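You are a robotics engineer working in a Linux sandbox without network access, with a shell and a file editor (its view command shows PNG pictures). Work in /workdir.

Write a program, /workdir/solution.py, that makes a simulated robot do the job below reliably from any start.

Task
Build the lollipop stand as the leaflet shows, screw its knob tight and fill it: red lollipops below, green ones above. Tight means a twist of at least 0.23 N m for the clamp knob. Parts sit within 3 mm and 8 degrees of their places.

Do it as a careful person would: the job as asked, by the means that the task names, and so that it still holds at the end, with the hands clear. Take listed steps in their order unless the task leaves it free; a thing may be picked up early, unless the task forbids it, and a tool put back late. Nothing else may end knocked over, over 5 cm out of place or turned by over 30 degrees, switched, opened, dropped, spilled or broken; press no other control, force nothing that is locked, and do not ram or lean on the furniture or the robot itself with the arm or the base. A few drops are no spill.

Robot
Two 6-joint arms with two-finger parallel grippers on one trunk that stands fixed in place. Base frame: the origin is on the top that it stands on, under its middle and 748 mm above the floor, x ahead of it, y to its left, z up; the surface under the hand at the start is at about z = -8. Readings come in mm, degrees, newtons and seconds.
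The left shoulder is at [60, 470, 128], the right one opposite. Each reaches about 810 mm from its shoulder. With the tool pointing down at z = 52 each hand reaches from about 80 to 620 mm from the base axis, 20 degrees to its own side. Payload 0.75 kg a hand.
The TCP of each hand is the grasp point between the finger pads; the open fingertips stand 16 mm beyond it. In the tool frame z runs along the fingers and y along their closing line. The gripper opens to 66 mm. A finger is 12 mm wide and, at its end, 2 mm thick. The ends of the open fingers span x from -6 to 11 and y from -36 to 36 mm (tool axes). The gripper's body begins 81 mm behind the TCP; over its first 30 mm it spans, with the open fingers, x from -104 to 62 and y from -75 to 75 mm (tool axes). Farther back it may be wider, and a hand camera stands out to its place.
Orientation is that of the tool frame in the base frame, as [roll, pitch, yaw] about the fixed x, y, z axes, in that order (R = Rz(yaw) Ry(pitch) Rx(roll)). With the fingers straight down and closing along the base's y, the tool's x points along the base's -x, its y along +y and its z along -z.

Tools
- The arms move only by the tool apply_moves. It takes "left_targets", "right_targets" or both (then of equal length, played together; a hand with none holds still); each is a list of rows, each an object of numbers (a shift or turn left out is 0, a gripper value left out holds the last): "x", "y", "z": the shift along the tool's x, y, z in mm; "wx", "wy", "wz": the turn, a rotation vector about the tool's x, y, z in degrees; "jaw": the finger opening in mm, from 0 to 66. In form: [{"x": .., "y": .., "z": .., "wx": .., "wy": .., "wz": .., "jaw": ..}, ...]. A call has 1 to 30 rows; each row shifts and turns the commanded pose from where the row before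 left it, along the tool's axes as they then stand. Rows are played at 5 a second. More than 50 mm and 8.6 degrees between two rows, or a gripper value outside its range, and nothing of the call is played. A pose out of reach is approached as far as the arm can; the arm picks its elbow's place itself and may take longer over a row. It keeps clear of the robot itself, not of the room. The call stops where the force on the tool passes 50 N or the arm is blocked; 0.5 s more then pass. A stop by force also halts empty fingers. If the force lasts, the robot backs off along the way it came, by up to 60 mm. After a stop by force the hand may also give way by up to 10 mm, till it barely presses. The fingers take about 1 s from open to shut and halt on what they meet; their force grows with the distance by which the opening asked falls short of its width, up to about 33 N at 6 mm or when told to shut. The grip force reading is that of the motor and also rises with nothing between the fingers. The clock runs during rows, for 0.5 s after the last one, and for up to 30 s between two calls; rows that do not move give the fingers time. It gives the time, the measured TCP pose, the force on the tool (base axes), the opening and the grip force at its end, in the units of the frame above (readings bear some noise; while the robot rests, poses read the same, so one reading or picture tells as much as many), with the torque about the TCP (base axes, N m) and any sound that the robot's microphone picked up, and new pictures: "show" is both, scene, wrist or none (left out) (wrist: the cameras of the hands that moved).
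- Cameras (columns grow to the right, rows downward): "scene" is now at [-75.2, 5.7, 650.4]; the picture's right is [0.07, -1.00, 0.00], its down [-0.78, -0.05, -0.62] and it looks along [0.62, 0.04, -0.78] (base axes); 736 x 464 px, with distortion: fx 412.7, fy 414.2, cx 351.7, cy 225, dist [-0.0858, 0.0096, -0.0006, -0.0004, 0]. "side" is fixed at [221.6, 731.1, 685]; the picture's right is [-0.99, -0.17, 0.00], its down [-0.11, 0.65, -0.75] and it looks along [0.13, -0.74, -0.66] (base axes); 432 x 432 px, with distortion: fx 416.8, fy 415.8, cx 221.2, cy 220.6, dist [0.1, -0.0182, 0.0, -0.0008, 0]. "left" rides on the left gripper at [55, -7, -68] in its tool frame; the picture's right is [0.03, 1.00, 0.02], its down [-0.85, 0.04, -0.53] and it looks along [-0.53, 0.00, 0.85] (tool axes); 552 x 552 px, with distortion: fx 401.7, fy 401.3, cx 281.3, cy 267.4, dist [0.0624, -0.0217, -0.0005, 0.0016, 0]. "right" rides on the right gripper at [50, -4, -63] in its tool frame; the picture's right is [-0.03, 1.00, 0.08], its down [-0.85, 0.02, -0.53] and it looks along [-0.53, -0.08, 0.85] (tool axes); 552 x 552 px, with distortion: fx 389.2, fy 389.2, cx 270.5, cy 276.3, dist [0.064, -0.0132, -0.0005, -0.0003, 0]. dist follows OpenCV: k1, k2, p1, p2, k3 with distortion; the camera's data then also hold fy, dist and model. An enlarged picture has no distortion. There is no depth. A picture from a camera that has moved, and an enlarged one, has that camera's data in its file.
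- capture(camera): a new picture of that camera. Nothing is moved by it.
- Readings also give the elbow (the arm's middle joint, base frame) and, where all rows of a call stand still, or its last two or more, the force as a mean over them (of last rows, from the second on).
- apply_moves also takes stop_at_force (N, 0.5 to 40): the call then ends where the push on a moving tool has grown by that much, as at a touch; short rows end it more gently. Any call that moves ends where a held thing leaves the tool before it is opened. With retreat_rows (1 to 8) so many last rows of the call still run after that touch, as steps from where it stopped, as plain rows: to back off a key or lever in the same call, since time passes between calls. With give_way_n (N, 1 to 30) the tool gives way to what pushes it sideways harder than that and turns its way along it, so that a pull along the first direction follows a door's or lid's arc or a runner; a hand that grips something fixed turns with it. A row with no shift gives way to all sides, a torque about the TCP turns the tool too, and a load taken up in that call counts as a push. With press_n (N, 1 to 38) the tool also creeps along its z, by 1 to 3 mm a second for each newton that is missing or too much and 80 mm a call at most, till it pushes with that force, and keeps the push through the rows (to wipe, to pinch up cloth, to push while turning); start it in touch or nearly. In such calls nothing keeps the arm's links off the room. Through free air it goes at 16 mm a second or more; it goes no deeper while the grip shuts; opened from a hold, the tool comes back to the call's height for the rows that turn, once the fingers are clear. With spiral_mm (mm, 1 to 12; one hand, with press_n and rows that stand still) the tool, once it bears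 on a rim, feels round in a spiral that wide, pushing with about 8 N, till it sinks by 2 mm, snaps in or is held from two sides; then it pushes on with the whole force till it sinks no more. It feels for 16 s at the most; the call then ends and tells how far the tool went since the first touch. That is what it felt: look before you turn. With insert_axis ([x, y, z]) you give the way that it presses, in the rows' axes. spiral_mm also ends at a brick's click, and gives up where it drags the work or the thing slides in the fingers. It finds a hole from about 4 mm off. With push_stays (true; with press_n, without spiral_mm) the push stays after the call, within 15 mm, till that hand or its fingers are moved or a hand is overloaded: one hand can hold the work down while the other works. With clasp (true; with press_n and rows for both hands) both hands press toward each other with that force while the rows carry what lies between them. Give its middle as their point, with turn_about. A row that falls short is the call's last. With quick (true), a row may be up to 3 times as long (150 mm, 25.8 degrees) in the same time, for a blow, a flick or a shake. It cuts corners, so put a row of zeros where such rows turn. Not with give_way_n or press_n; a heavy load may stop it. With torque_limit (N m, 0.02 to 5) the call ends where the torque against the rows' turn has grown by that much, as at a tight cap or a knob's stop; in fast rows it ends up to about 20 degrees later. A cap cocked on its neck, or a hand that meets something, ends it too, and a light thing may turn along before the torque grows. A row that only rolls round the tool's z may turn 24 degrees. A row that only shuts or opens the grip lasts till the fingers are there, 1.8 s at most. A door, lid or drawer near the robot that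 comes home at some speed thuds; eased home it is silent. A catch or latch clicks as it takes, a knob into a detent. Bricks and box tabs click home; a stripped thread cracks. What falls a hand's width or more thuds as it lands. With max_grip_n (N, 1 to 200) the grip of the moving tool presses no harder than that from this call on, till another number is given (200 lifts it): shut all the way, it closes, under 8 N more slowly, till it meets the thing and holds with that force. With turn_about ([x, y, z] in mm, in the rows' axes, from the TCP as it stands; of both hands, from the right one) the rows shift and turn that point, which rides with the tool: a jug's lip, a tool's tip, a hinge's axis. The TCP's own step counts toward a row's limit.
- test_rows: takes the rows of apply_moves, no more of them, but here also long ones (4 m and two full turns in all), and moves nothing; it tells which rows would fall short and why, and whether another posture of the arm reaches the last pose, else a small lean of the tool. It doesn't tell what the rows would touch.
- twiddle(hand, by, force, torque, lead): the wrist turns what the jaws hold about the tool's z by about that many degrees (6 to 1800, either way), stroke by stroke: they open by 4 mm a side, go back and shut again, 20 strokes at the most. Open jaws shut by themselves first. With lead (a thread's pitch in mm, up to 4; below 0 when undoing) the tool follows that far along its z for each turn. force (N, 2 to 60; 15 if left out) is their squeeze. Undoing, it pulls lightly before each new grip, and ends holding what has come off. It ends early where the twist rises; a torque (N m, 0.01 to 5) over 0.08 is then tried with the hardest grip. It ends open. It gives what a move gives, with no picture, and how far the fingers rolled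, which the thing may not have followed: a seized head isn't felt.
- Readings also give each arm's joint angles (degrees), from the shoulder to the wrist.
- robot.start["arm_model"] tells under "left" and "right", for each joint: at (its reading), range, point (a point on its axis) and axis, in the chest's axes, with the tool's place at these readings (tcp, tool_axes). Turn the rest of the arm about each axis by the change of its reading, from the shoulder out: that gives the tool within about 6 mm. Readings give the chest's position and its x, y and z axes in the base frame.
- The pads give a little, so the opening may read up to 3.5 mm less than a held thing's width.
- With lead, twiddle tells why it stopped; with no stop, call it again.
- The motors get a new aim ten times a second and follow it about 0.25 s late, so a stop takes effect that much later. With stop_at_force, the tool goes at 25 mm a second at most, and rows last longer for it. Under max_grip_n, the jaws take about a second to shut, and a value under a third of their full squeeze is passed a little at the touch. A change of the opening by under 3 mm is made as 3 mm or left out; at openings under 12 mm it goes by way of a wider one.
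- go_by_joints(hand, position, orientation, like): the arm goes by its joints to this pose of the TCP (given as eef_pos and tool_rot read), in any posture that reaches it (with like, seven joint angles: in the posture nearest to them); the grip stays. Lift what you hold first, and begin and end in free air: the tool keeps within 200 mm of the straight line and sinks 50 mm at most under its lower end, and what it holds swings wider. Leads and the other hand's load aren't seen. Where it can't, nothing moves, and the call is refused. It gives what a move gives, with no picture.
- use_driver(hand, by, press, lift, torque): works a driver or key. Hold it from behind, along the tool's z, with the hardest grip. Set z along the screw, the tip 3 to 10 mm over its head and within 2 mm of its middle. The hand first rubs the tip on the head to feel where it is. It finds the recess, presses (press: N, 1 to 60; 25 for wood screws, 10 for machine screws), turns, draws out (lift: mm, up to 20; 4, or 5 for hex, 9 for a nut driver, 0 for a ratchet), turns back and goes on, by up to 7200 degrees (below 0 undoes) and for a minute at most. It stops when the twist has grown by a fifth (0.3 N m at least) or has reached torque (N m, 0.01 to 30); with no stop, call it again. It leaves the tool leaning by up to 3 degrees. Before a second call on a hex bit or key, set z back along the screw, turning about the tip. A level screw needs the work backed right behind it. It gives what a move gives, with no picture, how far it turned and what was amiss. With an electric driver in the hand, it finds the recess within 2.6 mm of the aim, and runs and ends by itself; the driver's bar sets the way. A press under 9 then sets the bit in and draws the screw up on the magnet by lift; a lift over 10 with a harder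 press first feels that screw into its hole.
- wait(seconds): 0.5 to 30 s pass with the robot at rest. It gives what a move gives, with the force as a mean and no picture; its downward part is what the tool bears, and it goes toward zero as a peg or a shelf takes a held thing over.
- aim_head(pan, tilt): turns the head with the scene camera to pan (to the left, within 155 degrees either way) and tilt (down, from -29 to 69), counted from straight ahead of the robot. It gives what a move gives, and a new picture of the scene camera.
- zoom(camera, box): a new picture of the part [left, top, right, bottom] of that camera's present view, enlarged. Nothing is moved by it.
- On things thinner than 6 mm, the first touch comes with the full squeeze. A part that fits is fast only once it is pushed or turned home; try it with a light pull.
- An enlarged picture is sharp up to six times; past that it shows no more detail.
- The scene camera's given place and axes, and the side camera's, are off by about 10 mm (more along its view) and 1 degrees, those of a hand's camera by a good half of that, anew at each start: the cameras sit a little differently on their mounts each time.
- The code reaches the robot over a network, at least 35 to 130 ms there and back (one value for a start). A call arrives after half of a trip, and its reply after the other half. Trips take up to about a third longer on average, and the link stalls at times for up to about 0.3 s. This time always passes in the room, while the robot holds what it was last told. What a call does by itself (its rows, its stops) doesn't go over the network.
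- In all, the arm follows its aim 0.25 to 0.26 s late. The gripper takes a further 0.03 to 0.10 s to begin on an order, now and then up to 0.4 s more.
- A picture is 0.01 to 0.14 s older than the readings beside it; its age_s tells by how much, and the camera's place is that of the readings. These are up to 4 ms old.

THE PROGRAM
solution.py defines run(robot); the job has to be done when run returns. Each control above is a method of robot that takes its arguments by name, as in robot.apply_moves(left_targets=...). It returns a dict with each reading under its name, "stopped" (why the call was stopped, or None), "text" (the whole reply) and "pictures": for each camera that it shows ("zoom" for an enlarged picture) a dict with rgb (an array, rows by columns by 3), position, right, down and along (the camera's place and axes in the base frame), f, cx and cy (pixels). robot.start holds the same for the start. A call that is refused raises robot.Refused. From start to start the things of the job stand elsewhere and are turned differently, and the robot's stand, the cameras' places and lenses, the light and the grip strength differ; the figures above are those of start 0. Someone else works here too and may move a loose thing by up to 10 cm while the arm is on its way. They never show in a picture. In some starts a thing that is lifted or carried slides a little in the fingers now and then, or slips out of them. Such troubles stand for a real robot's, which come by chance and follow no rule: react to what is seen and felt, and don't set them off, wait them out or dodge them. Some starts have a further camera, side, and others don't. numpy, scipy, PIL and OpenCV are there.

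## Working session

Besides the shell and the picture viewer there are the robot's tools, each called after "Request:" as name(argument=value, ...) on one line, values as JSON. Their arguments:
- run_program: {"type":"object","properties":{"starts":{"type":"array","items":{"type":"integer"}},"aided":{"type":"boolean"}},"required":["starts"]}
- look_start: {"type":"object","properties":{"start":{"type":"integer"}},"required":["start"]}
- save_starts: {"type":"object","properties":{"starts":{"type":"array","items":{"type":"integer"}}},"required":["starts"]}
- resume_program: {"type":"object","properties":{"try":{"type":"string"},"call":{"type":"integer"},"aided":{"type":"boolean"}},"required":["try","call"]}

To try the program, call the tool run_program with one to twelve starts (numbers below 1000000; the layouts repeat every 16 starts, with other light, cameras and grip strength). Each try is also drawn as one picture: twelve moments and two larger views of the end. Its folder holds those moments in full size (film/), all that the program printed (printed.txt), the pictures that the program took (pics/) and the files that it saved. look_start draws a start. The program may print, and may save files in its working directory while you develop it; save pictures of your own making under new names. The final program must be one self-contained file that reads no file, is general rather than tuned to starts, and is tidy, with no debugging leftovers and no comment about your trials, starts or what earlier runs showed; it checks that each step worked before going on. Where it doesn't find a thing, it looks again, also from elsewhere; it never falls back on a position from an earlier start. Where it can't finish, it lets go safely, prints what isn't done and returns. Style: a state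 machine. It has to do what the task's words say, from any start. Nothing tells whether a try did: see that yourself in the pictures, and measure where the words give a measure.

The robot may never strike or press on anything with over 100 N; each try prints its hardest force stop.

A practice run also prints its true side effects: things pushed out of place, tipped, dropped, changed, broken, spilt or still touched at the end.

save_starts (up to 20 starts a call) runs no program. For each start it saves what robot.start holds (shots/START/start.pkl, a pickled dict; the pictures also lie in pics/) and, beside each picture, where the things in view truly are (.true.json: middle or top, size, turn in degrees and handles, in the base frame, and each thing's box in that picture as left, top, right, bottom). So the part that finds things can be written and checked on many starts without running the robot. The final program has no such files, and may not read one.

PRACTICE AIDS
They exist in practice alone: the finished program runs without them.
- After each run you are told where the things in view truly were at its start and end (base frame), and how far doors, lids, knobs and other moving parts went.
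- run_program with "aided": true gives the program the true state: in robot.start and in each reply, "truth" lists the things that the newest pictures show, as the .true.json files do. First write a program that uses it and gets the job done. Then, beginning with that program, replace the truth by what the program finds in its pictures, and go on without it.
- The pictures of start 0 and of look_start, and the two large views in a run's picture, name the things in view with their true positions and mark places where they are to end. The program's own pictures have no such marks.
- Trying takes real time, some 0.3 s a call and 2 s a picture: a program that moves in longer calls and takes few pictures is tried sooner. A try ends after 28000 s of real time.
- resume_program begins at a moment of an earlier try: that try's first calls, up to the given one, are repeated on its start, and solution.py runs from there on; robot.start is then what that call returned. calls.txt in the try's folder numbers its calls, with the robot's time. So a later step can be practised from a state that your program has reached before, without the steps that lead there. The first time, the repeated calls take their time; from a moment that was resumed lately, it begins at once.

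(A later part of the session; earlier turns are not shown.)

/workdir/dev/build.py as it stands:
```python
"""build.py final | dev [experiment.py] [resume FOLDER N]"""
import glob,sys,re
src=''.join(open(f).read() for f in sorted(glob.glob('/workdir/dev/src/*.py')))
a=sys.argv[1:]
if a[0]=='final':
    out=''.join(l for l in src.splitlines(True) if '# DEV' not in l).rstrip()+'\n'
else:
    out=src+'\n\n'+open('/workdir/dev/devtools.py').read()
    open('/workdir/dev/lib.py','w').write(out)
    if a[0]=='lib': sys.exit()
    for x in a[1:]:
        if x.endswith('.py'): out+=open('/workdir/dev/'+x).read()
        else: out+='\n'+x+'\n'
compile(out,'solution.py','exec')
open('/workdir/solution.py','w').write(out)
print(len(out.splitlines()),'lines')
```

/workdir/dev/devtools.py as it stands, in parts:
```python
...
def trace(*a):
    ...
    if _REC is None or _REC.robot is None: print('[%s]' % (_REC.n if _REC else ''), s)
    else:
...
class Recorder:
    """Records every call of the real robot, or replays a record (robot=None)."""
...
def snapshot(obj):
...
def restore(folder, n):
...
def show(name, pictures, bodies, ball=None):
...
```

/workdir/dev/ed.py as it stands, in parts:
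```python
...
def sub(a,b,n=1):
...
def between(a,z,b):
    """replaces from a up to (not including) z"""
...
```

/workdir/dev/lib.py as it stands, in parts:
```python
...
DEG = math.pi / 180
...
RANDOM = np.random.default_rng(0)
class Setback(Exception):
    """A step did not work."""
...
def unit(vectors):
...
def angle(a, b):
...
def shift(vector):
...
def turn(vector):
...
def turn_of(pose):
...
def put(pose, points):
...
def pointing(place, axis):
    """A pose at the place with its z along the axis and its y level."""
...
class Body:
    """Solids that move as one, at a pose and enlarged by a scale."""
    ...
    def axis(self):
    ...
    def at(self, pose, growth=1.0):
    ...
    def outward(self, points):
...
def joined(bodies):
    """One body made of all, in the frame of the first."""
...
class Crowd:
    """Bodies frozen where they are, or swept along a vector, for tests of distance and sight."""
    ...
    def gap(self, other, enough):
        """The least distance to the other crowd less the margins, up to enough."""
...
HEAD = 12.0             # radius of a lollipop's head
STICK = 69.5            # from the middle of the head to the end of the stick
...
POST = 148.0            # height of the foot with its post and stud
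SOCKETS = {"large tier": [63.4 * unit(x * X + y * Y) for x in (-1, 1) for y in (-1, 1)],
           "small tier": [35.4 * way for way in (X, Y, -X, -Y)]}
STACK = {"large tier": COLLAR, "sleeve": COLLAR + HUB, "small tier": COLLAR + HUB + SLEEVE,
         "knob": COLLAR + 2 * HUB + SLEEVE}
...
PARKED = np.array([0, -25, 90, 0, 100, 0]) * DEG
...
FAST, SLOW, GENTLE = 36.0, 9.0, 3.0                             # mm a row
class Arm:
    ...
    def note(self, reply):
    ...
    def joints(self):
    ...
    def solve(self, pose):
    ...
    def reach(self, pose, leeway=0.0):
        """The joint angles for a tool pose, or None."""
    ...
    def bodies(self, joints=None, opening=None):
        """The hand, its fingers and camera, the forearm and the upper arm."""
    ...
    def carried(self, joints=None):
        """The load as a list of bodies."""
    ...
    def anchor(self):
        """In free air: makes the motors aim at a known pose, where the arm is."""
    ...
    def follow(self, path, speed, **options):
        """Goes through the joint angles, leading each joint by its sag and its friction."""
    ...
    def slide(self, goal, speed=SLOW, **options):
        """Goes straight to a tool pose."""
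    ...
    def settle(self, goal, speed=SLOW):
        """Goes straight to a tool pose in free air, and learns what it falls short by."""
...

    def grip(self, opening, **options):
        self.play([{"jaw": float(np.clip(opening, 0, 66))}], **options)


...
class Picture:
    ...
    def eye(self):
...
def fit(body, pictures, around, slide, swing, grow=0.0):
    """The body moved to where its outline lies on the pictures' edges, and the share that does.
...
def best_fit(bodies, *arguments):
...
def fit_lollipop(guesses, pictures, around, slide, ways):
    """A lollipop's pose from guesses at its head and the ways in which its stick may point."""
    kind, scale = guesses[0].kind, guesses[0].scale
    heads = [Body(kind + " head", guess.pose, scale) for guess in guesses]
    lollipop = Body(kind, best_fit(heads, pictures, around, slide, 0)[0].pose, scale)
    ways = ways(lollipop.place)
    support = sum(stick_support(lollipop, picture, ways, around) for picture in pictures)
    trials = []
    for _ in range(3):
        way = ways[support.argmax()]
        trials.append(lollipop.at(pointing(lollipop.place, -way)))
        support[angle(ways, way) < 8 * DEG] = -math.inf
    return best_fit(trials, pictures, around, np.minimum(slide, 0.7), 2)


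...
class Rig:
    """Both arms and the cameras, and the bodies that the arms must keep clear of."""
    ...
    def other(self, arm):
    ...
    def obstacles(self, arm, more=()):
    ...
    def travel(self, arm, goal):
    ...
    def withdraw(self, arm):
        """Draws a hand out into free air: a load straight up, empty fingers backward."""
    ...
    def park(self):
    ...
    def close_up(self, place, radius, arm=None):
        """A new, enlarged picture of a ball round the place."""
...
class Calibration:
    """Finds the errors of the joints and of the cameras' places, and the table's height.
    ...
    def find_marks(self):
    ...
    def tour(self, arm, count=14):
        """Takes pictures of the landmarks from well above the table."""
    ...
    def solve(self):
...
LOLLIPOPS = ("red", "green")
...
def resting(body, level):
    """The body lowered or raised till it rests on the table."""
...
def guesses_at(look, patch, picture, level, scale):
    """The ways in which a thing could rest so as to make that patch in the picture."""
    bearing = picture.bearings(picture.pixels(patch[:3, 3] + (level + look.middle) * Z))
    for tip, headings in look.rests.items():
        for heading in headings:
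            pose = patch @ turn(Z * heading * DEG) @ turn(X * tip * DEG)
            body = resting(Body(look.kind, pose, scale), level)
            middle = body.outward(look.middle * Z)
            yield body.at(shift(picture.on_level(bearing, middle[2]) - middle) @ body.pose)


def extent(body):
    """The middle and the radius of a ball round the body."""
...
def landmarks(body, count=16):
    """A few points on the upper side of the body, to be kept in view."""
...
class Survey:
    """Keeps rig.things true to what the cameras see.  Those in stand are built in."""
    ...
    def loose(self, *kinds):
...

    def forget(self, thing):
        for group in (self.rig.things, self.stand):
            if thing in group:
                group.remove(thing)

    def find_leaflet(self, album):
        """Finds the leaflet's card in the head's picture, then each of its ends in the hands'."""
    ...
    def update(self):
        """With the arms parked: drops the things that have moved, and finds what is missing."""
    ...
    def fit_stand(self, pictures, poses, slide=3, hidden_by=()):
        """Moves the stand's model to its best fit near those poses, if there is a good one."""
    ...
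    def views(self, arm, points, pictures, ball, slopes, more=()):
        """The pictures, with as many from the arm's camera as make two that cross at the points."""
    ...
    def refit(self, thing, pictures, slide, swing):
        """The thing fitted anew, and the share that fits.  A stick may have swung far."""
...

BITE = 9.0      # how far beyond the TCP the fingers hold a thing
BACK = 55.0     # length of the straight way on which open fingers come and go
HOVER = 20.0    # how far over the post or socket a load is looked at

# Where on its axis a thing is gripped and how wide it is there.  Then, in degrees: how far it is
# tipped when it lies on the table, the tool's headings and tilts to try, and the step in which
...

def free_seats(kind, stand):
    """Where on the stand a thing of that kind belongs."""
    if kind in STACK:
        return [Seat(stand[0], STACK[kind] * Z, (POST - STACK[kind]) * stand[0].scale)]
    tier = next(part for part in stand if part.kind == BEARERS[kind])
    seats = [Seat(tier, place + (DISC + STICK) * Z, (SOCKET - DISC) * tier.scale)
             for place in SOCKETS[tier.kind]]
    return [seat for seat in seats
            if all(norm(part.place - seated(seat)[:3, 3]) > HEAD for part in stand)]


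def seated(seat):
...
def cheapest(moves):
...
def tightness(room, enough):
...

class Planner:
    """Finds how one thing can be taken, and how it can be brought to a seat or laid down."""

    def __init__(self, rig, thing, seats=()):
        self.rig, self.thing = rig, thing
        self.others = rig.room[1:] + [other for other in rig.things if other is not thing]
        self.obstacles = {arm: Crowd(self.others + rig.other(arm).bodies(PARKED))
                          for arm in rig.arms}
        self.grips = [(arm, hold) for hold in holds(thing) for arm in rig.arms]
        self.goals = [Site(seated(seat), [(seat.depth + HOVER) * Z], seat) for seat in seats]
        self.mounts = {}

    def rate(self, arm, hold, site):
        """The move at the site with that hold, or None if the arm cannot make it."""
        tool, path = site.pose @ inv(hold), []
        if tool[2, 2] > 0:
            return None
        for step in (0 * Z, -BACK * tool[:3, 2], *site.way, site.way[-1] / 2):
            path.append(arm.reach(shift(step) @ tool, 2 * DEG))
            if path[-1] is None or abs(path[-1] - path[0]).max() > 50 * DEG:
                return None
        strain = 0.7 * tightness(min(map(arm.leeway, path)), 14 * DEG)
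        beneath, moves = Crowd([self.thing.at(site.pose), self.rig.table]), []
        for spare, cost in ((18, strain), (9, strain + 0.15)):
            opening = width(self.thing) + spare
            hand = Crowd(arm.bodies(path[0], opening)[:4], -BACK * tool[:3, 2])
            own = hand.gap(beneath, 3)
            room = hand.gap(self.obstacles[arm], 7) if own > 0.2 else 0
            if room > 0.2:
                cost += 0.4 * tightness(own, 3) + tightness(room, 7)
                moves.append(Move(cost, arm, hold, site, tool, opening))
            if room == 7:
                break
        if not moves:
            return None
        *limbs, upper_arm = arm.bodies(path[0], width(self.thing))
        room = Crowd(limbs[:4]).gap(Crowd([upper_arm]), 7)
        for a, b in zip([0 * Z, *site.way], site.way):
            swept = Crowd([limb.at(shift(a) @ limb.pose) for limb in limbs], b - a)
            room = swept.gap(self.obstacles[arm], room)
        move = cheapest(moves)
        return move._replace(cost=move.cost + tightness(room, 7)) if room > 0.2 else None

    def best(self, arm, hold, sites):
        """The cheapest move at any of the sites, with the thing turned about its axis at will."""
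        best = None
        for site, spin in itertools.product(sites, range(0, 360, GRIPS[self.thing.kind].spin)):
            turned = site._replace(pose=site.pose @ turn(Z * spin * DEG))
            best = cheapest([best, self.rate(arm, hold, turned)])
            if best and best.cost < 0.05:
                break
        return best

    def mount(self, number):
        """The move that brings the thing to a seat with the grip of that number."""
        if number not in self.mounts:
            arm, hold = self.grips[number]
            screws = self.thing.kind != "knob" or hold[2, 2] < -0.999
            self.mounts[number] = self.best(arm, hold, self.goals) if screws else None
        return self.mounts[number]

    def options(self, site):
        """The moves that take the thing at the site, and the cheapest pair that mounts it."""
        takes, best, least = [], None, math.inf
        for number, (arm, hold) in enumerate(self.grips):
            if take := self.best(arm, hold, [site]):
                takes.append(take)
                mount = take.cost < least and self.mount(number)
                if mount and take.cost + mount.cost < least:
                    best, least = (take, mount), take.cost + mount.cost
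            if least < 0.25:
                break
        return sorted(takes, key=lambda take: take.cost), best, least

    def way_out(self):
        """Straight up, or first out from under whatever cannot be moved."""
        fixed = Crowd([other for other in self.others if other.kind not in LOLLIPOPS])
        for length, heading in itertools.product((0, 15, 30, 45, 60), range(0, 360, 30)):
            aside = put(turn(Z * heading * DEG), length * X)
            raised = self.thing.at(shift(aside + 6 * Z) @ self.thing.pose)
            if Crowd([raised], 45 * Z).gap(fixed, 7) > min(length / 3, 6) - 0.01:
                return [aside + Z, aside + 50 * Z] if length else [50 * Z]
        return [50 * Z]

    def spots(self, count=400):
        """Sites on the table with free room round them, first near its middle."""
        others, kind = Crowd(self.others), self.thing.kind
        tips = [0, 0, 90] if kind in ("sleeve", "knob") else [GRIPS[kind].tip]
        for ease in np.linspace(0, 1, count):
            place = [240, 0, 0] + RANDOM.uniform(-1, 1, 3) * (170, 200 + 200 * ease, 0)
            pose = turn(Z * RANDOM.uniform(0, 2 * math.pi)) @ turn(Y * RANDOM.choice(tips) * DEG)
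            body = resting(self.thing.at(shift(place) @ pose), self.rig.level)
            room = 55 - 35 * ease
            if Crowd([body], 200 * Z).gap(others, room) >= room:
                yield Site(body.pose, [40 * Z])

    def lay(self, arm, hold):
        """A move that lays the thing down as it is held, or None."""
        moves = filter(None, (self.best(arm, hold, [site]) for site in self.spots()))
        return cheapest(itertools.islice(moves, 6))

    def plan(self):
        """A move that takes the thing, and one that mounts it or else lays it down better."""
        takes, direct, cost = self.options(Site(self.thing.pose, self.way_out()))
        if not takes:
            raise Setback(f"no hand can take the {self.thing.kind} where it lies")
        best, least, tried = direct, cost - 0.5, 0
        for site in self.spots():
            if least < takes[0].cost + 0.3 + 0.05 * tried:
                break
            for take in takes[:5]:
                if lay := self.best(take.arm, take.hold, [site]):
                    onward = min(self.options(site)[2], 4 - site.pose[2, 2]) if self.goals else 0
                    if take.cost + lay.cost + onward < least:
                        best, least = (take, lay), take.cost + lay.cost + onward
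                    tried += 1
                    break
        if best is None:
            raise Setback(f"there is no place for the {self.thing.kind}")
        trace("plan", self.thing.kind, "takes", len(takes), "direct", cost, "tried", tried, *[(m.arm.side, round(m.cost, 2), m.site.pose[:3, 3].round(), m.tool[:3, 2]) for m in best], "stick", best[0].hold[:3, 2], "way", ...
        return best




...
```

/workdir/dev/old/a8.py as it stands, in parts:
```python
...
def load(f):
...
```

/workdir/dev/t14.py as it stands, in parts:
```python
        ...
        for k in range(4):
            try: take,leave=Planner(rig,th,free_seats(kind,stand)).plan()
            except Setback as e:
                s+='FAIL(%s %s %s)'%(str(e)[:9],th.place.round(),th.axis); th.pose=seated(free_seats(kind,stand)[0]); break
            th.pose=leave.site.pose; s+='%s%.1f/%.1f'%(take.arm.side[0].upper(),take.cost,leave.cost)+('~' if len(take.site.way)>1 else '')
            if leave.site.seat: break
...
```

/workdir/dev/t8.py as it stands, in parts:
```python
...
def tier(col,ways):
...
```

View /workdir/dev/m.png

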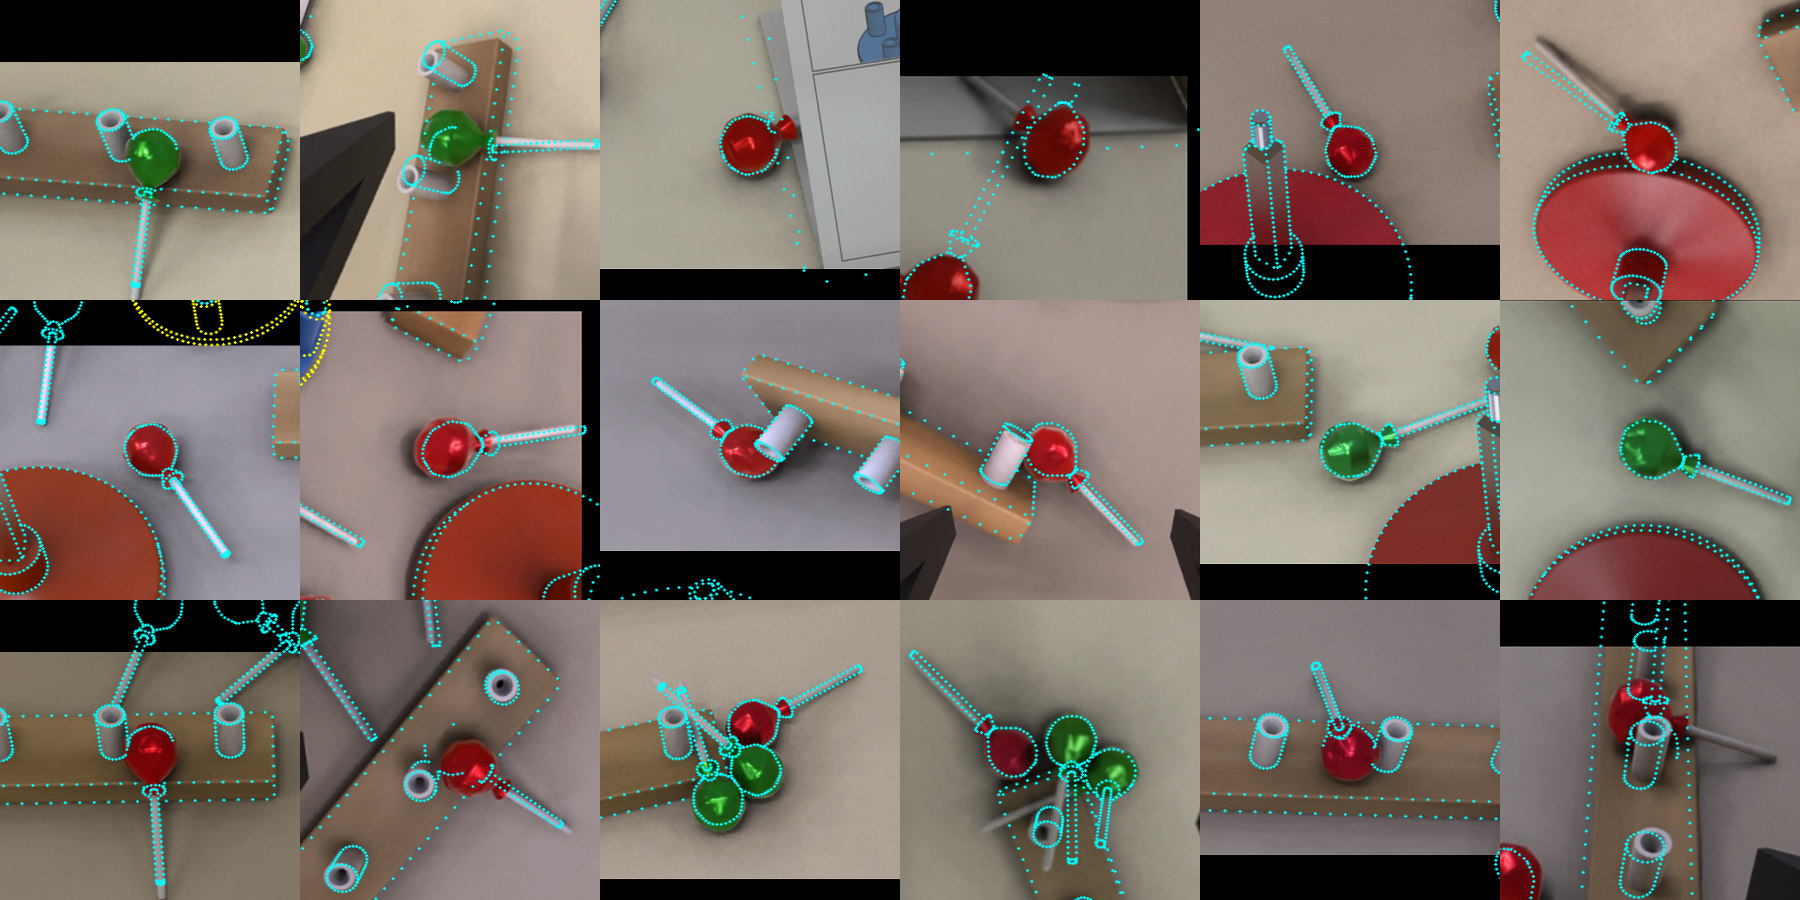

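```bash
cd /workdir/dev; export OMP_NUM_THREADS=1; cat > /tmp/e.py <<'E'
import sys; sys.path.insert(0,'/workdir/dev')
from ed import *
between('# Where on its axis a thing is gripped','def free_seats','''# Where on its axis a thing is gripped, how wide it is there, and the tool's headings and tilts
# to try, in degrees.  Only the first grip of each kind serves for mounting.
Grip = namedtuple("Grip", "height width headings tilts")
GRIPS = {
    "large tier": [Grip(18.5, 30.2, range(0, 90, 15), (35, 28, 42, 15, 0))],
    "small tier": [Grip(18.5, 30.2, (45, 30, 60, 0), (0, 15, 30, 42))],
    "sleeve": [Grip(27, 27.0, [0], (0, 15, 30, 45, 60, 90))],
    "knob": [Grip(14, 29.6, [0], (0, 15, 30, 45, 60, 90, 135))],
    **dict.fromkeys(LOLLIPOPS, [
        Grip(0, 2 * HEAD, (0, 18, -18, 36, -36), (38, 28, 47, 15, 0, -15, -30, -45)),
        Grip(-29, 3.4, [0], (0, -15, -30)), Grip(-38, 3.4, [0], (0, -15, 15, -35))]),
}

# A grasp is an arm, the thing's pose in its tool frame, and the width between its fingers.
Grasp = namedtuple("Grasp", "arm hold width")
# A seat is a place in the frame of the part that bears it, and how deep a thing goes in there.
Seat = namedtuple("Seat", "bearer place depth")
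# A site is a thing's pose, and the shifts that lead from it into free air.
Site = namedtuple("Site", "pose way seat", defaults=[None])
# A move takes or leaves a thing at a site.
Move = namedtuple("Move", "cost grasp site tool opening")


def grasps(thing, arms):
    """The ways to hold the thing, the likeliest first."""
    axes = shift(-thing.place) @ thing.pose
    if thing.kind in LOLLIPOPS:
        axes = turn(Z * math.atan2(thing.axis[1], thing.axis[0]))
    for grip in GRIPS[thing.kind]:
        for tilt, heading, flip in itertools.product(grip.tilts, grip.headings, (0, math.pi)):
            tool = (shift(thing.outward(grip.height * Z)) @ axes @ turn(Z * heading * DEG)
                    @ turn(Y * (180 + tilt) * DEG) @ turn(Z * flip) @ shift(-BITE * Z))
            for arm in arms:
                yield Grasp(arm, inv(tool) @ thing.pose, grip.width * thing.scale)


''')
between('class Planner:',None,'''class Planner:
    """Finds how one thing can be taken, and how it can be brought to a seat or laid down."""

    def __init__(self, rig, thing, seats=()):
        self.rig, self.thing = rig, thing
        self.others = rig.room[1:] + [other for other in rig.things if other is not thing]
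        self.obstacles = {arm: Crowd(self.others + rig.other(arm).bodies(PARKED))
                          for arm in rig.arms}
        self.grasps = list(grasps(thing, rig.arms))
        self.goals = [Site(seated(seat), [(seat.depth + HOVER) * Z], seat) for seat in seats]
        self.mounts = {}

    def rate(self, grasp, site):
        """The move at the site with that grasp, or None if the arm cannot make it."""
        arm, tool, path = grasp.arm, site.pose @ inv(grasp.hold), []
        if tool[2, 2] > 0:
            return None
        for step in (0 * Z, -BACK * tool[:3, 2], *site.way, site.way[-1] / 2):
            path.append(arm.reach(shift(step) @ tool, 2 * DEG))
            if path[-1] is None or abs(path[-1] - path[0]).max() > 50 * DEG:
                return None
        strain = 0.7 * tightness(min(map(arm.leeway, path)), 14 * DEG)
        beneath, moves = Crowd([self.thing.at(site.pose), self.rig.table]), []
        for spare, cost in ((18, strain), (9, strain + 0.15)):
            hand = Crowd(arm.bodies(path[0], grasp.width + spare)[:4], -BACK * tool[:3, 2])
            own = hand.gap(beneath, 3)
            room = hand.gap(self.obstacles[arm], 7) if own > 0.2 else 0
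            if room > 0.2:
                cost += 0.4 * tightness(own, 3) + tightness(room, 7)
                moves.append(Move(cost, grasp, site, tool, grasp.width + spare))
            if room == 7:
                break
        if not moves:
            return None
        *limbs, upper_arm = arm.bodies(path[0], grasp.width)
        room = Crowd(limbs[:4]).gap(Crowd([upper_arm]), 7)
        for a, b in zip([0 * Z, *site.way], site.way):
            swept = Crowd([limb.at(shift(a) @ limb.pose) for limb in limbs], b - a)
            room = swept.gap(self.obstacles[arm], room)
        move = cheapest(moves)
        return move._replace(cost=move.cost + tightness(room, 7)) if room > 0.2 else None

    def best(self, grasp, sites):
        """The cheapest move at any of the sites, with the thing turned about its axis at will."""
        best, spins = None, range(0, 360, 90 if self.thing.kind in SOCKETS else 15)
        for spin, site in itertools.product(spins, sites):
            turned = site._replace(pose=site.pose @ turn(Z * spin * DEG))
            best = cheapest([best, self.rate(grasp, turned)])
            if best and best.cost < 0.05:
                break
        return best

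    def mount(self, number):
        """The move that brings the thing to a seat with the grasp of that number."""
        if number not in self.mounts:
            grasp = self.grasps[number]
            serves = grasp.width == self.grasps[0].width
            screws = self.thing.kind != "knob" or grasp.hold[2, 2] < -0.999
            self.mounts[number] = self.best(grasp, self.goals) if serves and screws else None
        return self.mounts[number]

    def options(self, site):
        """The moves that take the thing at the site, and the cheapest pair that mounts it."""
        takes, best, least = [], None, math.inf
        for number, grasp in enumerate(self.grasps):
            if take := self.best(grasp, [site]):
                takes.append(take)
                mount = take.cost < least and self.mount(number)
                if mount and take.cost + mount.cost < least:
                    best, least = (take, mount), take.cost + mount.cost
            if least < 0.25:
                break
        return sorted(takes, key=lambda take: take.cost - take.grasp.width / 80), best, least

    def way_out(self):
        """Straight up, or first out from under whatever is not to be moved."""
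        fixed = Crowd([other for other in self.others if other.kind not in LOLLIPOPS])
        for length, heading in itertools.product((0, 15, 30, 45, 60, 80), range(0, 360, 30)):
            aside = put(turn(Z * heading * DEG), length * X)
            raised = self.thing.at(shift(aside + 6 * Z) @ self.thing.pose)
            if Crowd([raised], 45 * Z).gap(fixed, 5) > (4 if length else 0.01):
                return [aside + Z, aside + 50 * Z] if length else [50 * Z]
        return [50 * Z]

    def spots(self, count=400):
        """Sites on the table with free room round them, first near its middle."""
        others, kind = Crowd(self.others), self.thing.kind
        tips = [81] if kind in LOLLIPOPS else [0] if self.thing.axis[2] > -0.5 else [90]
        for ease in np.linspace(0, 1, count):
            place = [240, 0, 0] + RANDOM.uniform(-1, 1, 3) * (170, 200 + 200 * ease, 0)
            pose = turn(Z * RANDOM.uniform(0, 2 * math.pi)) @ turn(Y * tips[0] * DEG)
            body = resting(self.thing.at(shift(place) @ pose), self.rig.level)
            room = 55 - 35 * ease
            if Crowd([body], 200 * Z).gap(others, room) >= room:
                yield Site(body.pose, [40 * Z])

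    def lay(self, grasp):
        """A move that lays the thing down as it is held, or None."""
        moves = filter(None, (self.best(grasp, [site]) for site in self.spots()))
        return cheapest(itertools.islice(moves, 6))

    def plan(self):
        """A move that takes the thing and one that mounts it or lays it down better, or None."""
        takes, direct, cost = self.options(Site(self.thing.pose, self.way_out()))
        best, least, tried = direct, cost - 0.5, 0
        for site in self.spots():
            if not takes or least < takes[0].cost + 0.3 + 0.05 * tried:
                break
            for take in takes[:5]:
                if lay := self.best(take.grasp, [site]):
                    onward = min(self.options(site)[2], 3) if self.goals else 0
                    if take.cost + lay.cost + onward < least:
                        best, least = (take, lay), take.cost + lay.cost + onward
                    tried += 1
                    break
        trace("plan", self.thing.kind, "takes", len(takes), "direct", cost, "tried", tried, *([*[(m.grasp.arm.side, round(m.cost, 2), m.site.pose[:3, 3].round(), m.tool[:3, 2]) for m in best], "axis", best[0].grasp.hold[:3, 2], "width", best[0].grasp.width, "way", *best[0].site.way] if best else []))  # DEV
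        return best


''')
sub('''        tips = [81] if kind in LOLLIPOPS else [0] if self.thing.axis[2] > -0.5 else [90]''','''        tip = 81 if kind in LOLLIPOPS else 0 if self.thing.axis[2] > -0.5 else 90''')
sub('tips[0] * DEG','tip * DEG')
E
python3 /tmp/e.py
cat > src/90_job.py <<'E'
# ------------------------------------------------------------------------ state machine

ORDER = ["foot", *STACK, *["red"] * 4, *["green"] * 4]      # the leaflet's steps
ROUNDS = 14     # rounds of looking and trying that one step may take
TWIST = 0.38    # N m for the knob, which is tight from 0.23 on


def aligned(pose, seat, kind):
    """The thing's pose brought to the seat by the least turn."""
    goal = seated(seat)
    pose = turn(unit(np.cross(pose[:3, 2], goal[:3, 2])) * angle(pose[:3, 2], goal[:3, 2])) @ pose
    spin = turn_of(inv(goal) @ pose)[2]
    if kind in SOCKETS:
        spin = round(spin / (90 * DEG)) * 90 * DEG
    return goal @ turn(Z * spin)


class Job:
    """Each state is a method that does its step, checks it and returns the next state."""

    def __init__(self, robot):
        self.robot, self.rig = robot, Rig(robot)
        self.survey = Survey(self.rig)
        self.calibrated = self.tight = False
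        self.rounds = Counter()                 # for each step
        self.visits = Counter()                 # for each thing
        self.thing, self.seats = None, []       # what is being handled, and where it belongs
        self.take = self.leave = None           # the moves planned for it

    def run(self):
        state = self.calibrate
        state = getattr(self, getattr(self, "resume", "calibrate"))  # DEV
        while state:
            self.resume = state.__name__; trace("STATE", self.resume); snapshot(self); checkpoint(self)  # DEV
            try:
                state = state()
            except (Setback, self.robot.Refused) as trouble:
                print(f"Setback in {state.__name__}: {trouble}")
                trace("SETBACK", trouble)  # DEV
                state = self.recover if self.may_go_on() else self.give_up

    def missing(self):
        built = Counter(part.kind for part in self.survey.stand)
        return list((Counter(ORDER) - built).elements())

    def may_go_on(self):
        step = len(self.missing()), self.tight
        self.rounds[step] += 1
        return self.rounds[step] <= ROUNDS

    # The states.

    def calibrate(self):
        rig = self.rig
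        for arm in rig.arms:
            arm.anchor()
            raised = np.r_[arm.joints[0], PARKED[1:5], arm.joints[5]]
            arm.follow([arm.joints, raised], FAST)
            arm.follow([raised, PARKED], FAST)
        rig.things = [Body("headroom", np.eye(4))]
        calibration = Calibration(rig)
        calibration.find_marks()
        for arm in rig.arms:
            calibration.tour(arm)
        calibration.solve()
        rig.things = []
        self.survey.find_leaflet(calibration.album)
        self.calibrated = True
        return self.look

    def look(self):
        self.rig.park()
        self.survey.update()
        return self.choose if self.may_go_on() else self.give_up

    def choose(self):
        survey = self.survey
        if survey.built("knob") and not self.tight:
            return self.tighten
        if not self.missing():
            return self.finish
        kind = self.missing()[0]
        if not survey.loose(kind):
            return self.search
        self.thing = min(survey.loose(kind),
                         key=lambda thing: self.visits[thing] + len(survey.burdens(thing)))
        self.seats = free_seats(kind, survey.stand) if survey.stand else []
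        in_the_way = survey.burdens(self.thing) if survey.stand else []
        if kind == "large tier":
            in_the_way += survey.beneath(self.thing)
        if in_the_way := [thing for thing in in_the_way if self.visits[thing] < 2]:
            self.thing, self.seats = in_the_way[0], []
        return self.inspect

    def inspect(self):
        thing = self.thing
        self.visits[thing] += 1
        if not self.survey.inspect(thing):
            return self.look
        if thing.kind == "foot":
            self.survey.stand.append(thing)
            return self.choose
        plan = Planner(self.rig, thing, self.seats).plan()
        if plan is None:
            raise Setback(f"no hand can take the {thing.kind} where it lies")
        self.take, self.leave = plan
        return self.pick

    def pick(self):
        rig, thing, take = self.rig, self.thing, self.take
        arm, hold, width = take.grasp
        rig.travel(rig.other(arm), PARKED)
        arm.grip(take.opening)
        rig.travel(arm, arm.reach(take.tool @ shift(-BACK * Z)))
        picture = rig.picture(arm)
        found, share = fit(thing, [picture], self.survey.around(thing), (1.5, 1.5, 0), Z)
        trace("pre-grasp", found.place - thing.place, share)  # DEV
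        show("pregrasp", [picture], [found])  # DEV
        if share < 0.3:
            self.survey.forget(thing)
            raise Setback(f"the {thing.kind} is no longer where it was")
        thing.pose = found.pose
        arm.arrive(thing.pose @ inv(hold), -take.tool[:3, 2])
        arm.grip(0)
        trace("grip", arm.opening, width, arm.reply[arm.side + "_finger_force"])  # DEV
        if not width - 5 < arm.opening < width + 2.5:
            arm.grip(take.opening)
            raise Setback(f"the fingers did not close on the {thing.kind}")
        slip = inv(arm.tool) @ thing.pose @ inv(hold)
        arm.load, arm.hold = thing, shift(slip[:3, 3] * (1, 0, 1)) @ hold
        self.survey.forget(thing)
        gripped = arm.tool
        for step in take.site.way:
            arm.slide(shift(step) @ gripped)
        return self.mount if self.leave.site.seat else self.lay

    def lay(self):
        leave, arm = self.leave, self.leave.grasp.arm
        tool = leave.site.pose @ inv(arm.hold)
        self.rig.travel(arm, arm.reach(shift(leave.site.way[-1]) @ leave.tool))
        arm.settle(shift(10 * Z) @ tool)
        arm.slide(tool, GENTLE)
        self.let_go(arm, leave.opening)
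        return self.look

    def mount(self):
        rig, survey, thing, leave = self.rig, self.survey, self.thing, self.leave
        arm, seat = leave.grasp.arm, leave.site.seat
        watcher = rig.other(arm)
        rig.travel(arm, arm.reach(shift(leave.site.way[-1]) @ leave.tool))
        held = arm.carried()[0]
        middle, radius = extent(joined([held, seat.bearer]))
        ball = middle, radius + 10
        mouth = put(seated(seat), Z * (seat.depth - STICK * thing.scale * (thing.kind in LOLLIPOPS)))
        points = np.vstack([np.linspace(mouth + 3 * Z, held.place + 10 * Z, 12),
                            mouth + 2 * Z + 12 * np.array([X, Y, -X, -Y]), landmarks(seat.bearer, 8)])
        ghosts = [body for pose in (leave.tool, leave.tool @ shift(-BACK * Z))
                  for body in arm.bodies(arm.reach(pose))[2:]]
        pictures = survey.views(watcher, points, [rig.close_up(*ball)], ball, (12, 45), ghosts)
        self.locate_load(arm, pictures + [rig.picture(arm)], 3, 4)
        for height in (12, 4):
            tool = aligned(arm.carried()[0].pose, seat, thing.kind) @ inv(arm.hold)
            arm.arrive(shift((seat.depth + height) * Z) @ tool, Z)
            self.locate_load(arm, [rig.close_up(*ball), rig.close_up(*ball, watcher), rig.picture(arm)], 1, 1)
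            trace("hover", arm.carried()[0].place - seated(seat)[:3, 3] - seat.depth * Z, turn_of(inv(aligned(arm.carried()[0].pose, seat, thing.kind)) @ arm.carried()[0].pose) / DEG)  # DEV
        tool = aligned(arm.carried()[0].pose, seat, thing.kind) @ inv(arm.hold)
        for height in np.linspace(seat.depth, -2, math.ceil(seat.depth / 10) + 1)[1:]:
            arm.slide(shift(height * Z) @ tool, GENTLE)
            trace("down", height, arm.tool[:3, 3] - tool[:3, 3] - height * Z, turn_of(arm.tool @ inv(tool)) / DEG, arm.reply[arm.side + "_force"], arm.opening)  # DEV
            if arm.tool[2, 3] - tool[2, 3] - height > 7:
                break
        self.locate_load(arm, [rig.close_up(*ball), rig.close_up(*ball, watcher), rig.picture(arm)], 2, 2)
        trace("seated", arm.carried()[0].place - seated(seat)[:3, 3], arm.carried()[0].axis)  # DEV
        if thing.kind == "knob":
            return self.tighten
        self.let_go(arm, leave.opening)
        pictures = [rig.close_up(*ball), rig.close_up(*ball, watcher), rig.picture(arm)]
        self.register(pictures, thing)
        found, share = survey.refit(thing, pictures, 2, 2)
        trace("mounted", found.place - seated(seat)[:3, 3], found.axis, share)  # DEV
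        show("mounted", pictures, [found, *survey.stand])  # DEV
        thing.pose = found.pose
        survey.stand.append(thing)
        return self.look

    def tighten(self):
        arm = self.leave.grasp.arm
        self.let_go(arm, self.leave.opening)
        self.survey.stand.append(self.thing)
        self.tight = True
        return self.look

    def search(self):
        raise Setback("not found")

    def recover(self):
        return None

    def finish(self):
        print("The stand is built, tight and filled.")

    def give_up(self):
        print("Not done:", ", ".join(self.missing()))

    # What the states share.

    def let_go(self, arm, opening):
        arm.load.pose = arm.carried()[0].pose
        self.rig.things.append(arm.load)
        arm.load = None
        arm.grip(opening)
        self.rig.withdraw(arm)

    def register(self, pictures, thing):
        """Fits the stand, then shifts each camera so that it sees the stand just there."""
        survey = self.survey
        if not survey.fit_stand(pictures, [survey.stand[0].pose], 2, [thing]):
            raise Setback("the stand is no longer where it was")
        whole = joined(survey.stand)
        around = Crowd([thing, *(other for other in self.rig.things if other not in survey.stand)])
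        for picture in pictures:
            found, share = fit(whole, [picture], around, 1, 0)
            trace("  register", found.place - whole.place, share)  # DEV
            if share > 0.35:
                picture.pose = shift(whole.place - found.place) @ picture.pose

    def locate_load(self, arm, pictures, slide, swing):
        """Measures how the load sits in the fingers, against the stand in the same pictures."""
        held = arm.carried()[0]
        self.register(pictures, held)
        found, share = self.survey.refit(held, pictures, slide, swing)
        trace("load", found.place - held.place, turn_of(found.pose @ inv(held.pose)) / DEG if held.kind not in LOLLIPOPS else found.axis, share)  # DEV
        show("load", pictures, [found, *self.survey.stand])  # DEV
        if share < 0.3:
            raise Setback(f"the {held.kind} is not to be seen in the fingers")
        arm.hold = inv(arm.tool) @ found.pose


def run(robot):
    robot = Recorder(robot)  # DEV
    Job(robot).run()
E
cat > /tmp/e.py <<'E'
import sys; sys.path.insert(0,'/workdir/dev')
from ed import *
sub('''    def grip(self, opening''','''    def arrive(self, goal, back, tolerance=1.3):
        """Comes to a tool pose from the way back, and again till it meets it."""
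        self.settle(shift(10 * back) @ goal)
        for again in (True, True, False):
            self.settle(goal, GENTLE)
            trace("  arrive", self.tool[:3, 3] - goal[:3, 3], turn_of(self.tool @ inv(goal)) / DEG)  # DEV
            if norm(self.tool[:3, 3] - goal[:3, 3]) < tolerance or not again:
                return
            self.slide(shift(8 * back) @ goal)

    def grip(self, opening''')
E
python3 /tmp/e.py
cat >> devtools.py <<'E'
def checkpoint(job): pass
def resume(robot, folder, n):
    Recorder(robot, n=n); job = restore('/workdir/runs/' + folder, n)
    for a in job.rig.arms:
        if 'left_eef_pos' in robot.start: a.note(robot.start)
    return job
E
sed -i "s/try: take,leave=Planner(rig,th,free_seats(kind,stand)).plan()/try: take,leave=Planner(rig,th,free_seats(kind,stand)).plan()/; s/except Setback as e/except TypeError as e/; s/take.arm.side/take.grasp.arm.side/; s/+('~' if/+'s'*int(take.grasp.width<9)+('~' if/" t14.py
python3 build.py dev;  timeout 560 python3 t14.py 0 2 > /tmp/a & timeout 560 python3 t14.py 1 2 | cut -c60-; wait; cut -c60- /tmp/a
```

```text
1865 lines
0L0.0/0.0(0) re:L0.0/0.0(0) re:R0.0/0.0(0) re:FAIL(cannot un [360.  40.   5.] [ 0.47 -0.88 -0.05])(1) re:L0.0/0.0(0) gr:L0.0/0.0(0) gr:FAIL(cannot un [429. 244.   5.] [ 0.99 -0.02  0.16])(1) gr:L0.1/0.0(0) gr:L0.2/0.0R0.2/0.0(45) 47
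(0) re:R0.2/0.2(1) re:FAIL(cannot un [309.  -7.   6.] [-0.9  -0.44  0.03])(3) re:L0.0/0.0(0) re:L0.0/0.0R0.1/0.1(1) gr:R0.3/0.0(1) gr:R0.0/0.0(0) gr:L0.1/0.0(0) gr:R0.0/0.0(0) 7
(0) re:R0.0/0.0(0) re:L1.7/0.0~(1) re:L0.0/0.0L0.1/0.0(2) re:FAIL(cannot un [397. 455.   8.] [-0.58 -0.81 -0.02])(5) gr:L0.1/0.0(0) gr:FAIL(cannot un [ 432. -186.    8.] [ 0.33  0.23 -0.92])(5) gr:L0.1/0.0(0) gr:L0.0/0.2(0) 13
(0) re:R0.0/0.0(0) re:R0.1/0.0(0) re:FAIL(cannot un [445.  67.   6.] [0.99 0.11 0.13])(1) re:R0.0/0.0R0.2/0.1(3) gr:R0.0/0.0(0) gr:FAIL(cannot un [532. -10.   6.] [ 0.74 -0.67  0.06])(3) gr:L0.1/0.1L0.0/0.0(1) gr:R0.9/0.0R0.0/0.0(1) 9
(0) re:L0.0/0.0(0) re:R0.0/0.0(0) re:FAIL(cannot un [468.  78.   5.] [-0.66  0.74  0.15])(1) re:R0.0/0.0(0) gr:R2.1/0.0L0.1/0.0(49) gr:FAIL(cannot un [424.  92.   5.] [-0.1  -0.14 -0.99])(3) gr:R0.6/0.0(1) gr:R0.2/0.0(0) 54
L0.0/0.0(0) re:R0.0/0.0(0) re:FAIL(cannot un [420.  90.   3.] [ 0.99 -0.03  0.12])(1) re:L0.1/0.0(0) re:R0.0/0.5(1) gr:R0.0/0.0(0) gr:L0.0/0.0(0) gr:L0.2/0.0(0) gr:L0.0/0.1L0.0/0.0(1) 3
(0) re:R0.0/0.0L0.0/0.0(1) re:R0.0/0.0(0) re:FAIL(cannot un [562. 117.  11.] [ 0.01  0.73 -0.69])(0) re:L0.0/0.0L0.2/0.0(41) gr:L0.1/0.0(0) gr:R0.2/0.0~(0) gr:L0.3/0.0L0.0/0.0(1) gr:L0.4/0.0R0.0/0.0(1) 46
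L0.0/0.0(0) re:L0.1/0.0(0) re:R0.7/0.1L0.0/0.0(1) re:R0.2/0.0(0) re:L0.0/0.0(0) gr:R0.1/0.0(0) gr:L0.0/0.0(0) gr:L0.0/0.0(0) gr:L0.0/0.0(0) 3
L0.0/0.0(0) re:R0.0/0.0(0) re:L0.1/0.0(0) re:L0.7/0.0(1) re:L0.0/0.1R0.0/0.2(1) gr:R0.0/0.0R0.0/0.0(1) gr:FAIL(cannot un [338. 122.   8.] [-0.52  0.83  0.18])(1) gr:R0.0/0.0(0) gr:L0.0/0.0(0) 5
L0.0/0.0(0) re:R0.2/0.0(0) re:L0.0/0.0(0) re:R0.4/0.0(1) re:FAIL(cannot un [ 483. -111.   10.] [-0.2  -0.32 -0.93])(4) gr:L0.0/0.0(0) gr:R0.0/0.0L0.0/0.0(1) gr:R0.0/0.0(0) gr:L0.0/0.0L0.0/0.0(1) 8
L0.0/0.0(0) re:R0.1/0.0(0) re:FAIL(cannot un [ 387. -182.    6.] [ 0.06 -0.39 -0.92])(3) re:L0.0/0.0L0.1/0.0(1) re:R0.1/0.0R0.0/0.0(45) gr:R0.0/0.0(0) gr:R0.1/0.0(0) gr:R0.0/0.0(0) gr:L0.0/0.0(0) 50
```

```bash
cd /workdir/dev; export OMP_NUM_THREADS=1; cat > /tmp/e.py <<'E'
import sys; sys.path.insert(0,'/workdir/dev')
from ed import *
sub("BITE = 9.0      # how far beyond the TCP the fingers hold a thing\n","")
between('# Where on its axis a thing is gripped','# A grasp is an arm','''# Where on its axis a thing is gripped, how wide it is there, how far beyond the TCP that is, and
# the tool's headings and tilts to try, in degrees.  Only a kind's first grip serves for mounting.
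Grip = namedtuple("Grip", "height width bite headings tilts")
GRIPS = {
    "large tier": [Grip(18, 30.2, 8, range(0, 90, 15), (35, 28, 42, 15, 0))],
    "small tier": [Grip(18, 30.2, 7, (45, 30, 60, 0), (0, 15, 30, 42))],
    "sleeve": [Grip(27, 27.0, 5, [0], (0, 15, 30, 45, 60, 90))],
    "knob": [Grip(14, 29.6, 6, [0], (0, 15, 30, 45, 60, 90, 135))],
    **dict.fromkeys(LOLLIPOPS, [
        Grip(0, 2 * HEAD, 9, (0, 18, -18, 36, -36), (38, 28, 47, 15, 0, -15, -30, -45)),
        Grip(-30, 3.4, 11.5, [0], (0, -15, -30, 20)), Grip(-45, 3.4, 11.5, [0], (0, -25, 25))]),
}

''')
sub("shift(-BITE * Z))","shift(-grip.bite * Z))")
sub("    return best_fit(trials, pictures, around, np.minimum(slide, 0.7), 2)\n","""    lollipop, share = best_fit(trials, pictures, around, np.minimum(slide, 0.7), 2)
    return lollipop.at(pointing(lollipop.place, lollipop.axis)), share
""")
sub("self.thing.at(shift(place) @ pose), self.rig.level)","self.thing.at(shift(place) @ pose), self.rig.level + 1.5)")
sub("for take in takes[:5]:","for take in (takes[0], takes[RANDOM.integers(len(takes))]):")
sub('''    def forget(self, thing):''','''    def burdens(self, thing):
        """The lollipops that lie or lean on the thing."""
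        rising = Crowd([thing.at(shift(6 * Z) @ thing.pose)], 40 * Z)
        return [other for other in self.loose(*LOLLIPOPS)
                if other is not thing and rising.gap(Crowd([other]), 1) < 0.01]

    def beneath(self, tier):
        """The things that the tier would cover once it is on the foot."""
        cover = Crowd([tier.at(self.stand[0].pose)], POST * Z)
        return [other for other in self.loose(*STACK, *LOLLIPOPS)
                if other is not tier and cover.gap(Crowd([other]), 15) < 15]

    def forget(self, thing):''')
E
python3 /tmp/e.py; python3 build.py dev;  timeout 560 python3 t14.py 0 2 > /tmp/a & timeout 560 python3 t14.py 1 2 | cut -c60-; wait; cut -c60- /tmp/a
```

```text
1877 lines
0L0.0/0.4(1) re:L0.0/0.0(0) re:R0.0/0.0(0) re:FAIL(cannot un [360.  40.   5.] [ 0.47 -0.88 -0.05])(1) re:L0.0/0.0(0) gr:L0.0/0.0(0) gr:FAIL(cannot un [429. 244.   5.] [ 0.99 -0.02  0.16])(1) gr:L0.1/0.0(0) gr:L0.2/0.0R0.0/0.3(43) 46
(0) re:R0.2/0.2(1) re:L0.1/0.2s~L0.0/0.0(2) re:L0.1/0.0(1) re:L0.0/0.0R0.0/0.0(3) gr:R0.3/0.0(1) gr:R0.0/0.0(0) gr:L0.1/0.0(0) gr:R0.0/0.0(0) 8
(0) re:R0.0/0.0(0) re:L1.7/0.0~(1) re:L0.0/0.0L0.1/0.0(1) re:L0.0/0.1s~R0.0/0.0(1) gr:L0.1/0.0(0) gr:R0.1/0.1R0.0/0.0(6) gr:L0.1/0.0(0) gr:L0.0/0.0(0) 10
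(0) re:R0.0/0.0(0) re:R0.1/0.0(0) re:L0.2/0.1s~L0.0/0.0(1) re:R0.0/0.0R0.0/0.0(1) gr:R0.0/0.0(0) gr:L0.5/0.3sL0.0/0.0(1) gr:L0.1/0.0L0.0/0.0(0) gr:R0.9/0.0R0.0/0.0(1) 4
(0) re:L0.0/0.0(0) re:R0.0/0.0(0) re:FAIL(cannot un [468.  78.   5.] [-0.66  0.74  0.15])(1) re:R0.0/0.0(0) gr:R2.1/0.0R0.0/0.0(16) gr:FAIL(cannot un [424.  92.   5.] [-0.1  -0.14 -0.99])(3) gr:R0.6/0.0(1) gr:R0.2/0.0(0) 21
L0.0/0.4(1) re:R0.0/0.0(0) re:FAIL(cannot un [420.  90.   3.] [ 0.99 -0.03  0.12])(1) re:L0.1/0.0(0) re:R0.0/0.5(1) gr:R0.0/0.0(0) gr:L0.0/0.0(0) gr:L0.2/0.0(0) gr:L0.0/0.0R0.0/0.0(1) 4
(0) re:R0.0/0.0L0.0/0.0(1) re:R0.0/0.0(0) re:FAIL(cannot un [562. 117.  11.] [ 0.01  0.73 -0.69])(0) re:L0.0/0.0L0.0/0.0(40) gr:L0.1/0.0(0) gr:R0.2/0.0~(0) gr:L0.3/0.0L0.0/0.0(1) gr:L0.4/0.0L0.0/0.1(1) 43
L0.0/0.2(1) re:L0.1/0.0(0) re:R0.7/0.0R0.0/0.0(1) re:R0.2/0.0(0) re:L0.0/0.0(0) gr:R0.1/0.0(0) gr:L0.0/0.0(0) gr:L0.0/0.0(0) gr:L0.0/0.0(0) 3
L0.0/0.2(0) re:R0.0/0.0(0) re:L0.1/0.0(0) re:L0.7/0.0(1) re:L0.0/0.0L0.0/0.0(1) gr:L0.0/0.0L0.2/0.0(1) gr:FAIL(cannot un [338. 122.   8.] [-0.52  0.83  0.18])(1) gr:R0.0/0.0(0) gr:L0.0/0.0(0) 5
L0.0/0.3(1) re:R0.2/0.0(0) re:L0.0/0.0(0) re:R0.2/0.0(0) re:R0.1/0.0L0.2/0.0(7) gr:L0.0/0.0(0) gr:R0.0/0.0R0.0/0.0(1) gr:R0.0/0.0(0) gr:L0.0/0.2L0.0/0.0(1) 10
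L0.0/0.2(0) re:R0.1/0.0(0) re:FAIL(cannot un [ 387. -182.    6.] [ 0.06 -0.39 -0.92])(2) re:L0.0/0.0L0.0/0.0(1) re:R0.1/0.0R0.0/0.0(37) gr:R0.0/0.0(0) gr:R0.1/0.0(0) gr:R0.0/0.0(0) gr:L0.0/0.0(0) 41
```

Request:
run_program(starts=[4], aided=true)

```text
start 4: the program ran to its end; ended at 175 s after 125 calls; force stops 0; side effects: ls large is still touched; picture: runs/012_start4/film.png
truly, at the start (base frame, mm): large tier middle [117.0, 250.0, 11.0], turned -70.0 degrees; small tier middle [213.0, -91.0, 11.0], turned 152.0 degrees; spacer sleeve middle [438.0, -171.0, 18.0], turned -178.0 degrees; red lollipop middle [477.0, 284.0, 6.0], turned 153.0 degrees; green lollipop middle [421.0, 144.0, 10.0], turned 10.0 degrees; green lollipop middle [328.0, 277.0, 6.0], turned 33.0 degrees; red lollipop middle [476.0, 335.0, 6.0], turned 113.0 degrees; green lollipop middle [410.0, -13.0, 6.0], turned 151.0 degrees; red lollipop middle [473.0, -42.0, 6.0], turned 133.0 degrees; green lollipop middle [266.0, -251.0, 6.0], turned -66.0 degrees; red lollipop middle [459.0, -7.0, 6.0], turned -171.0 degrees; clamp knob middle [197.0, -290.0, 11.0], turned 77.0 degrees; lollipop stand foot middle [285.0, 59.0, 74.0], turned -79.0 degrees; lollipop holder middle [375.0, -149.0, 16.0], turned -92.0 degrees; leaflet middle [634.0, -51.0, 140.0], turned -83.0 degrees; lollipop holder middle [417.0, 262.0, 19.0], turned -77.0 degrees
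truly, at the end (base frame, mm): large tier middle [285.0, 60.0, 176.0], turned 11.0 degrees; small tier middle [213.0, -91.0, 11.0], turned 152.0 degrees; spacer sleeve middle [438.0, -171.0, 18.0], turned -178.0 degrees; red lollipop middle [477.0, 284.0, 6.0], turned 153.0 degrees; green lollipop middle [421.0, 144.0, 10.0], turned 10.0 degrees; green lollipop middle [328.0, 277.0, 6.0], turned 33.0 degrees; red lollipop middle [476.0, 335.0, 6.0], turned 113.0 degrees; green lollipop middle [410.0, -13.0, 6.0], turned 151.0 degrees; red lollipop middle [473.0, -42.0, 6.0], turned 133.0 degrees; green lollipop middle [266.0, -251.0, 6.0], turned -66.0 degrees; red lollipop middle [459.0, -7.0, 6.0], turned -171.0 degrees; clamp knob middle [197.0, -290.0, 11.0], turned 77.0 degrees; lollipop stand foot middle [285.0, 59.0, 74.0], turned -79.0 degrees; lollipop holder middle [375.0, -149.0, 16.0], turned -92.0 degrees; lollipop holder middle [417.0, 262.0, 19.0], turned -77.0 degrees; leaflet middle [634.0, -51.0, 140.0], turned -83.0 degrees
Setback in mount: the stand is no longer where it was
```

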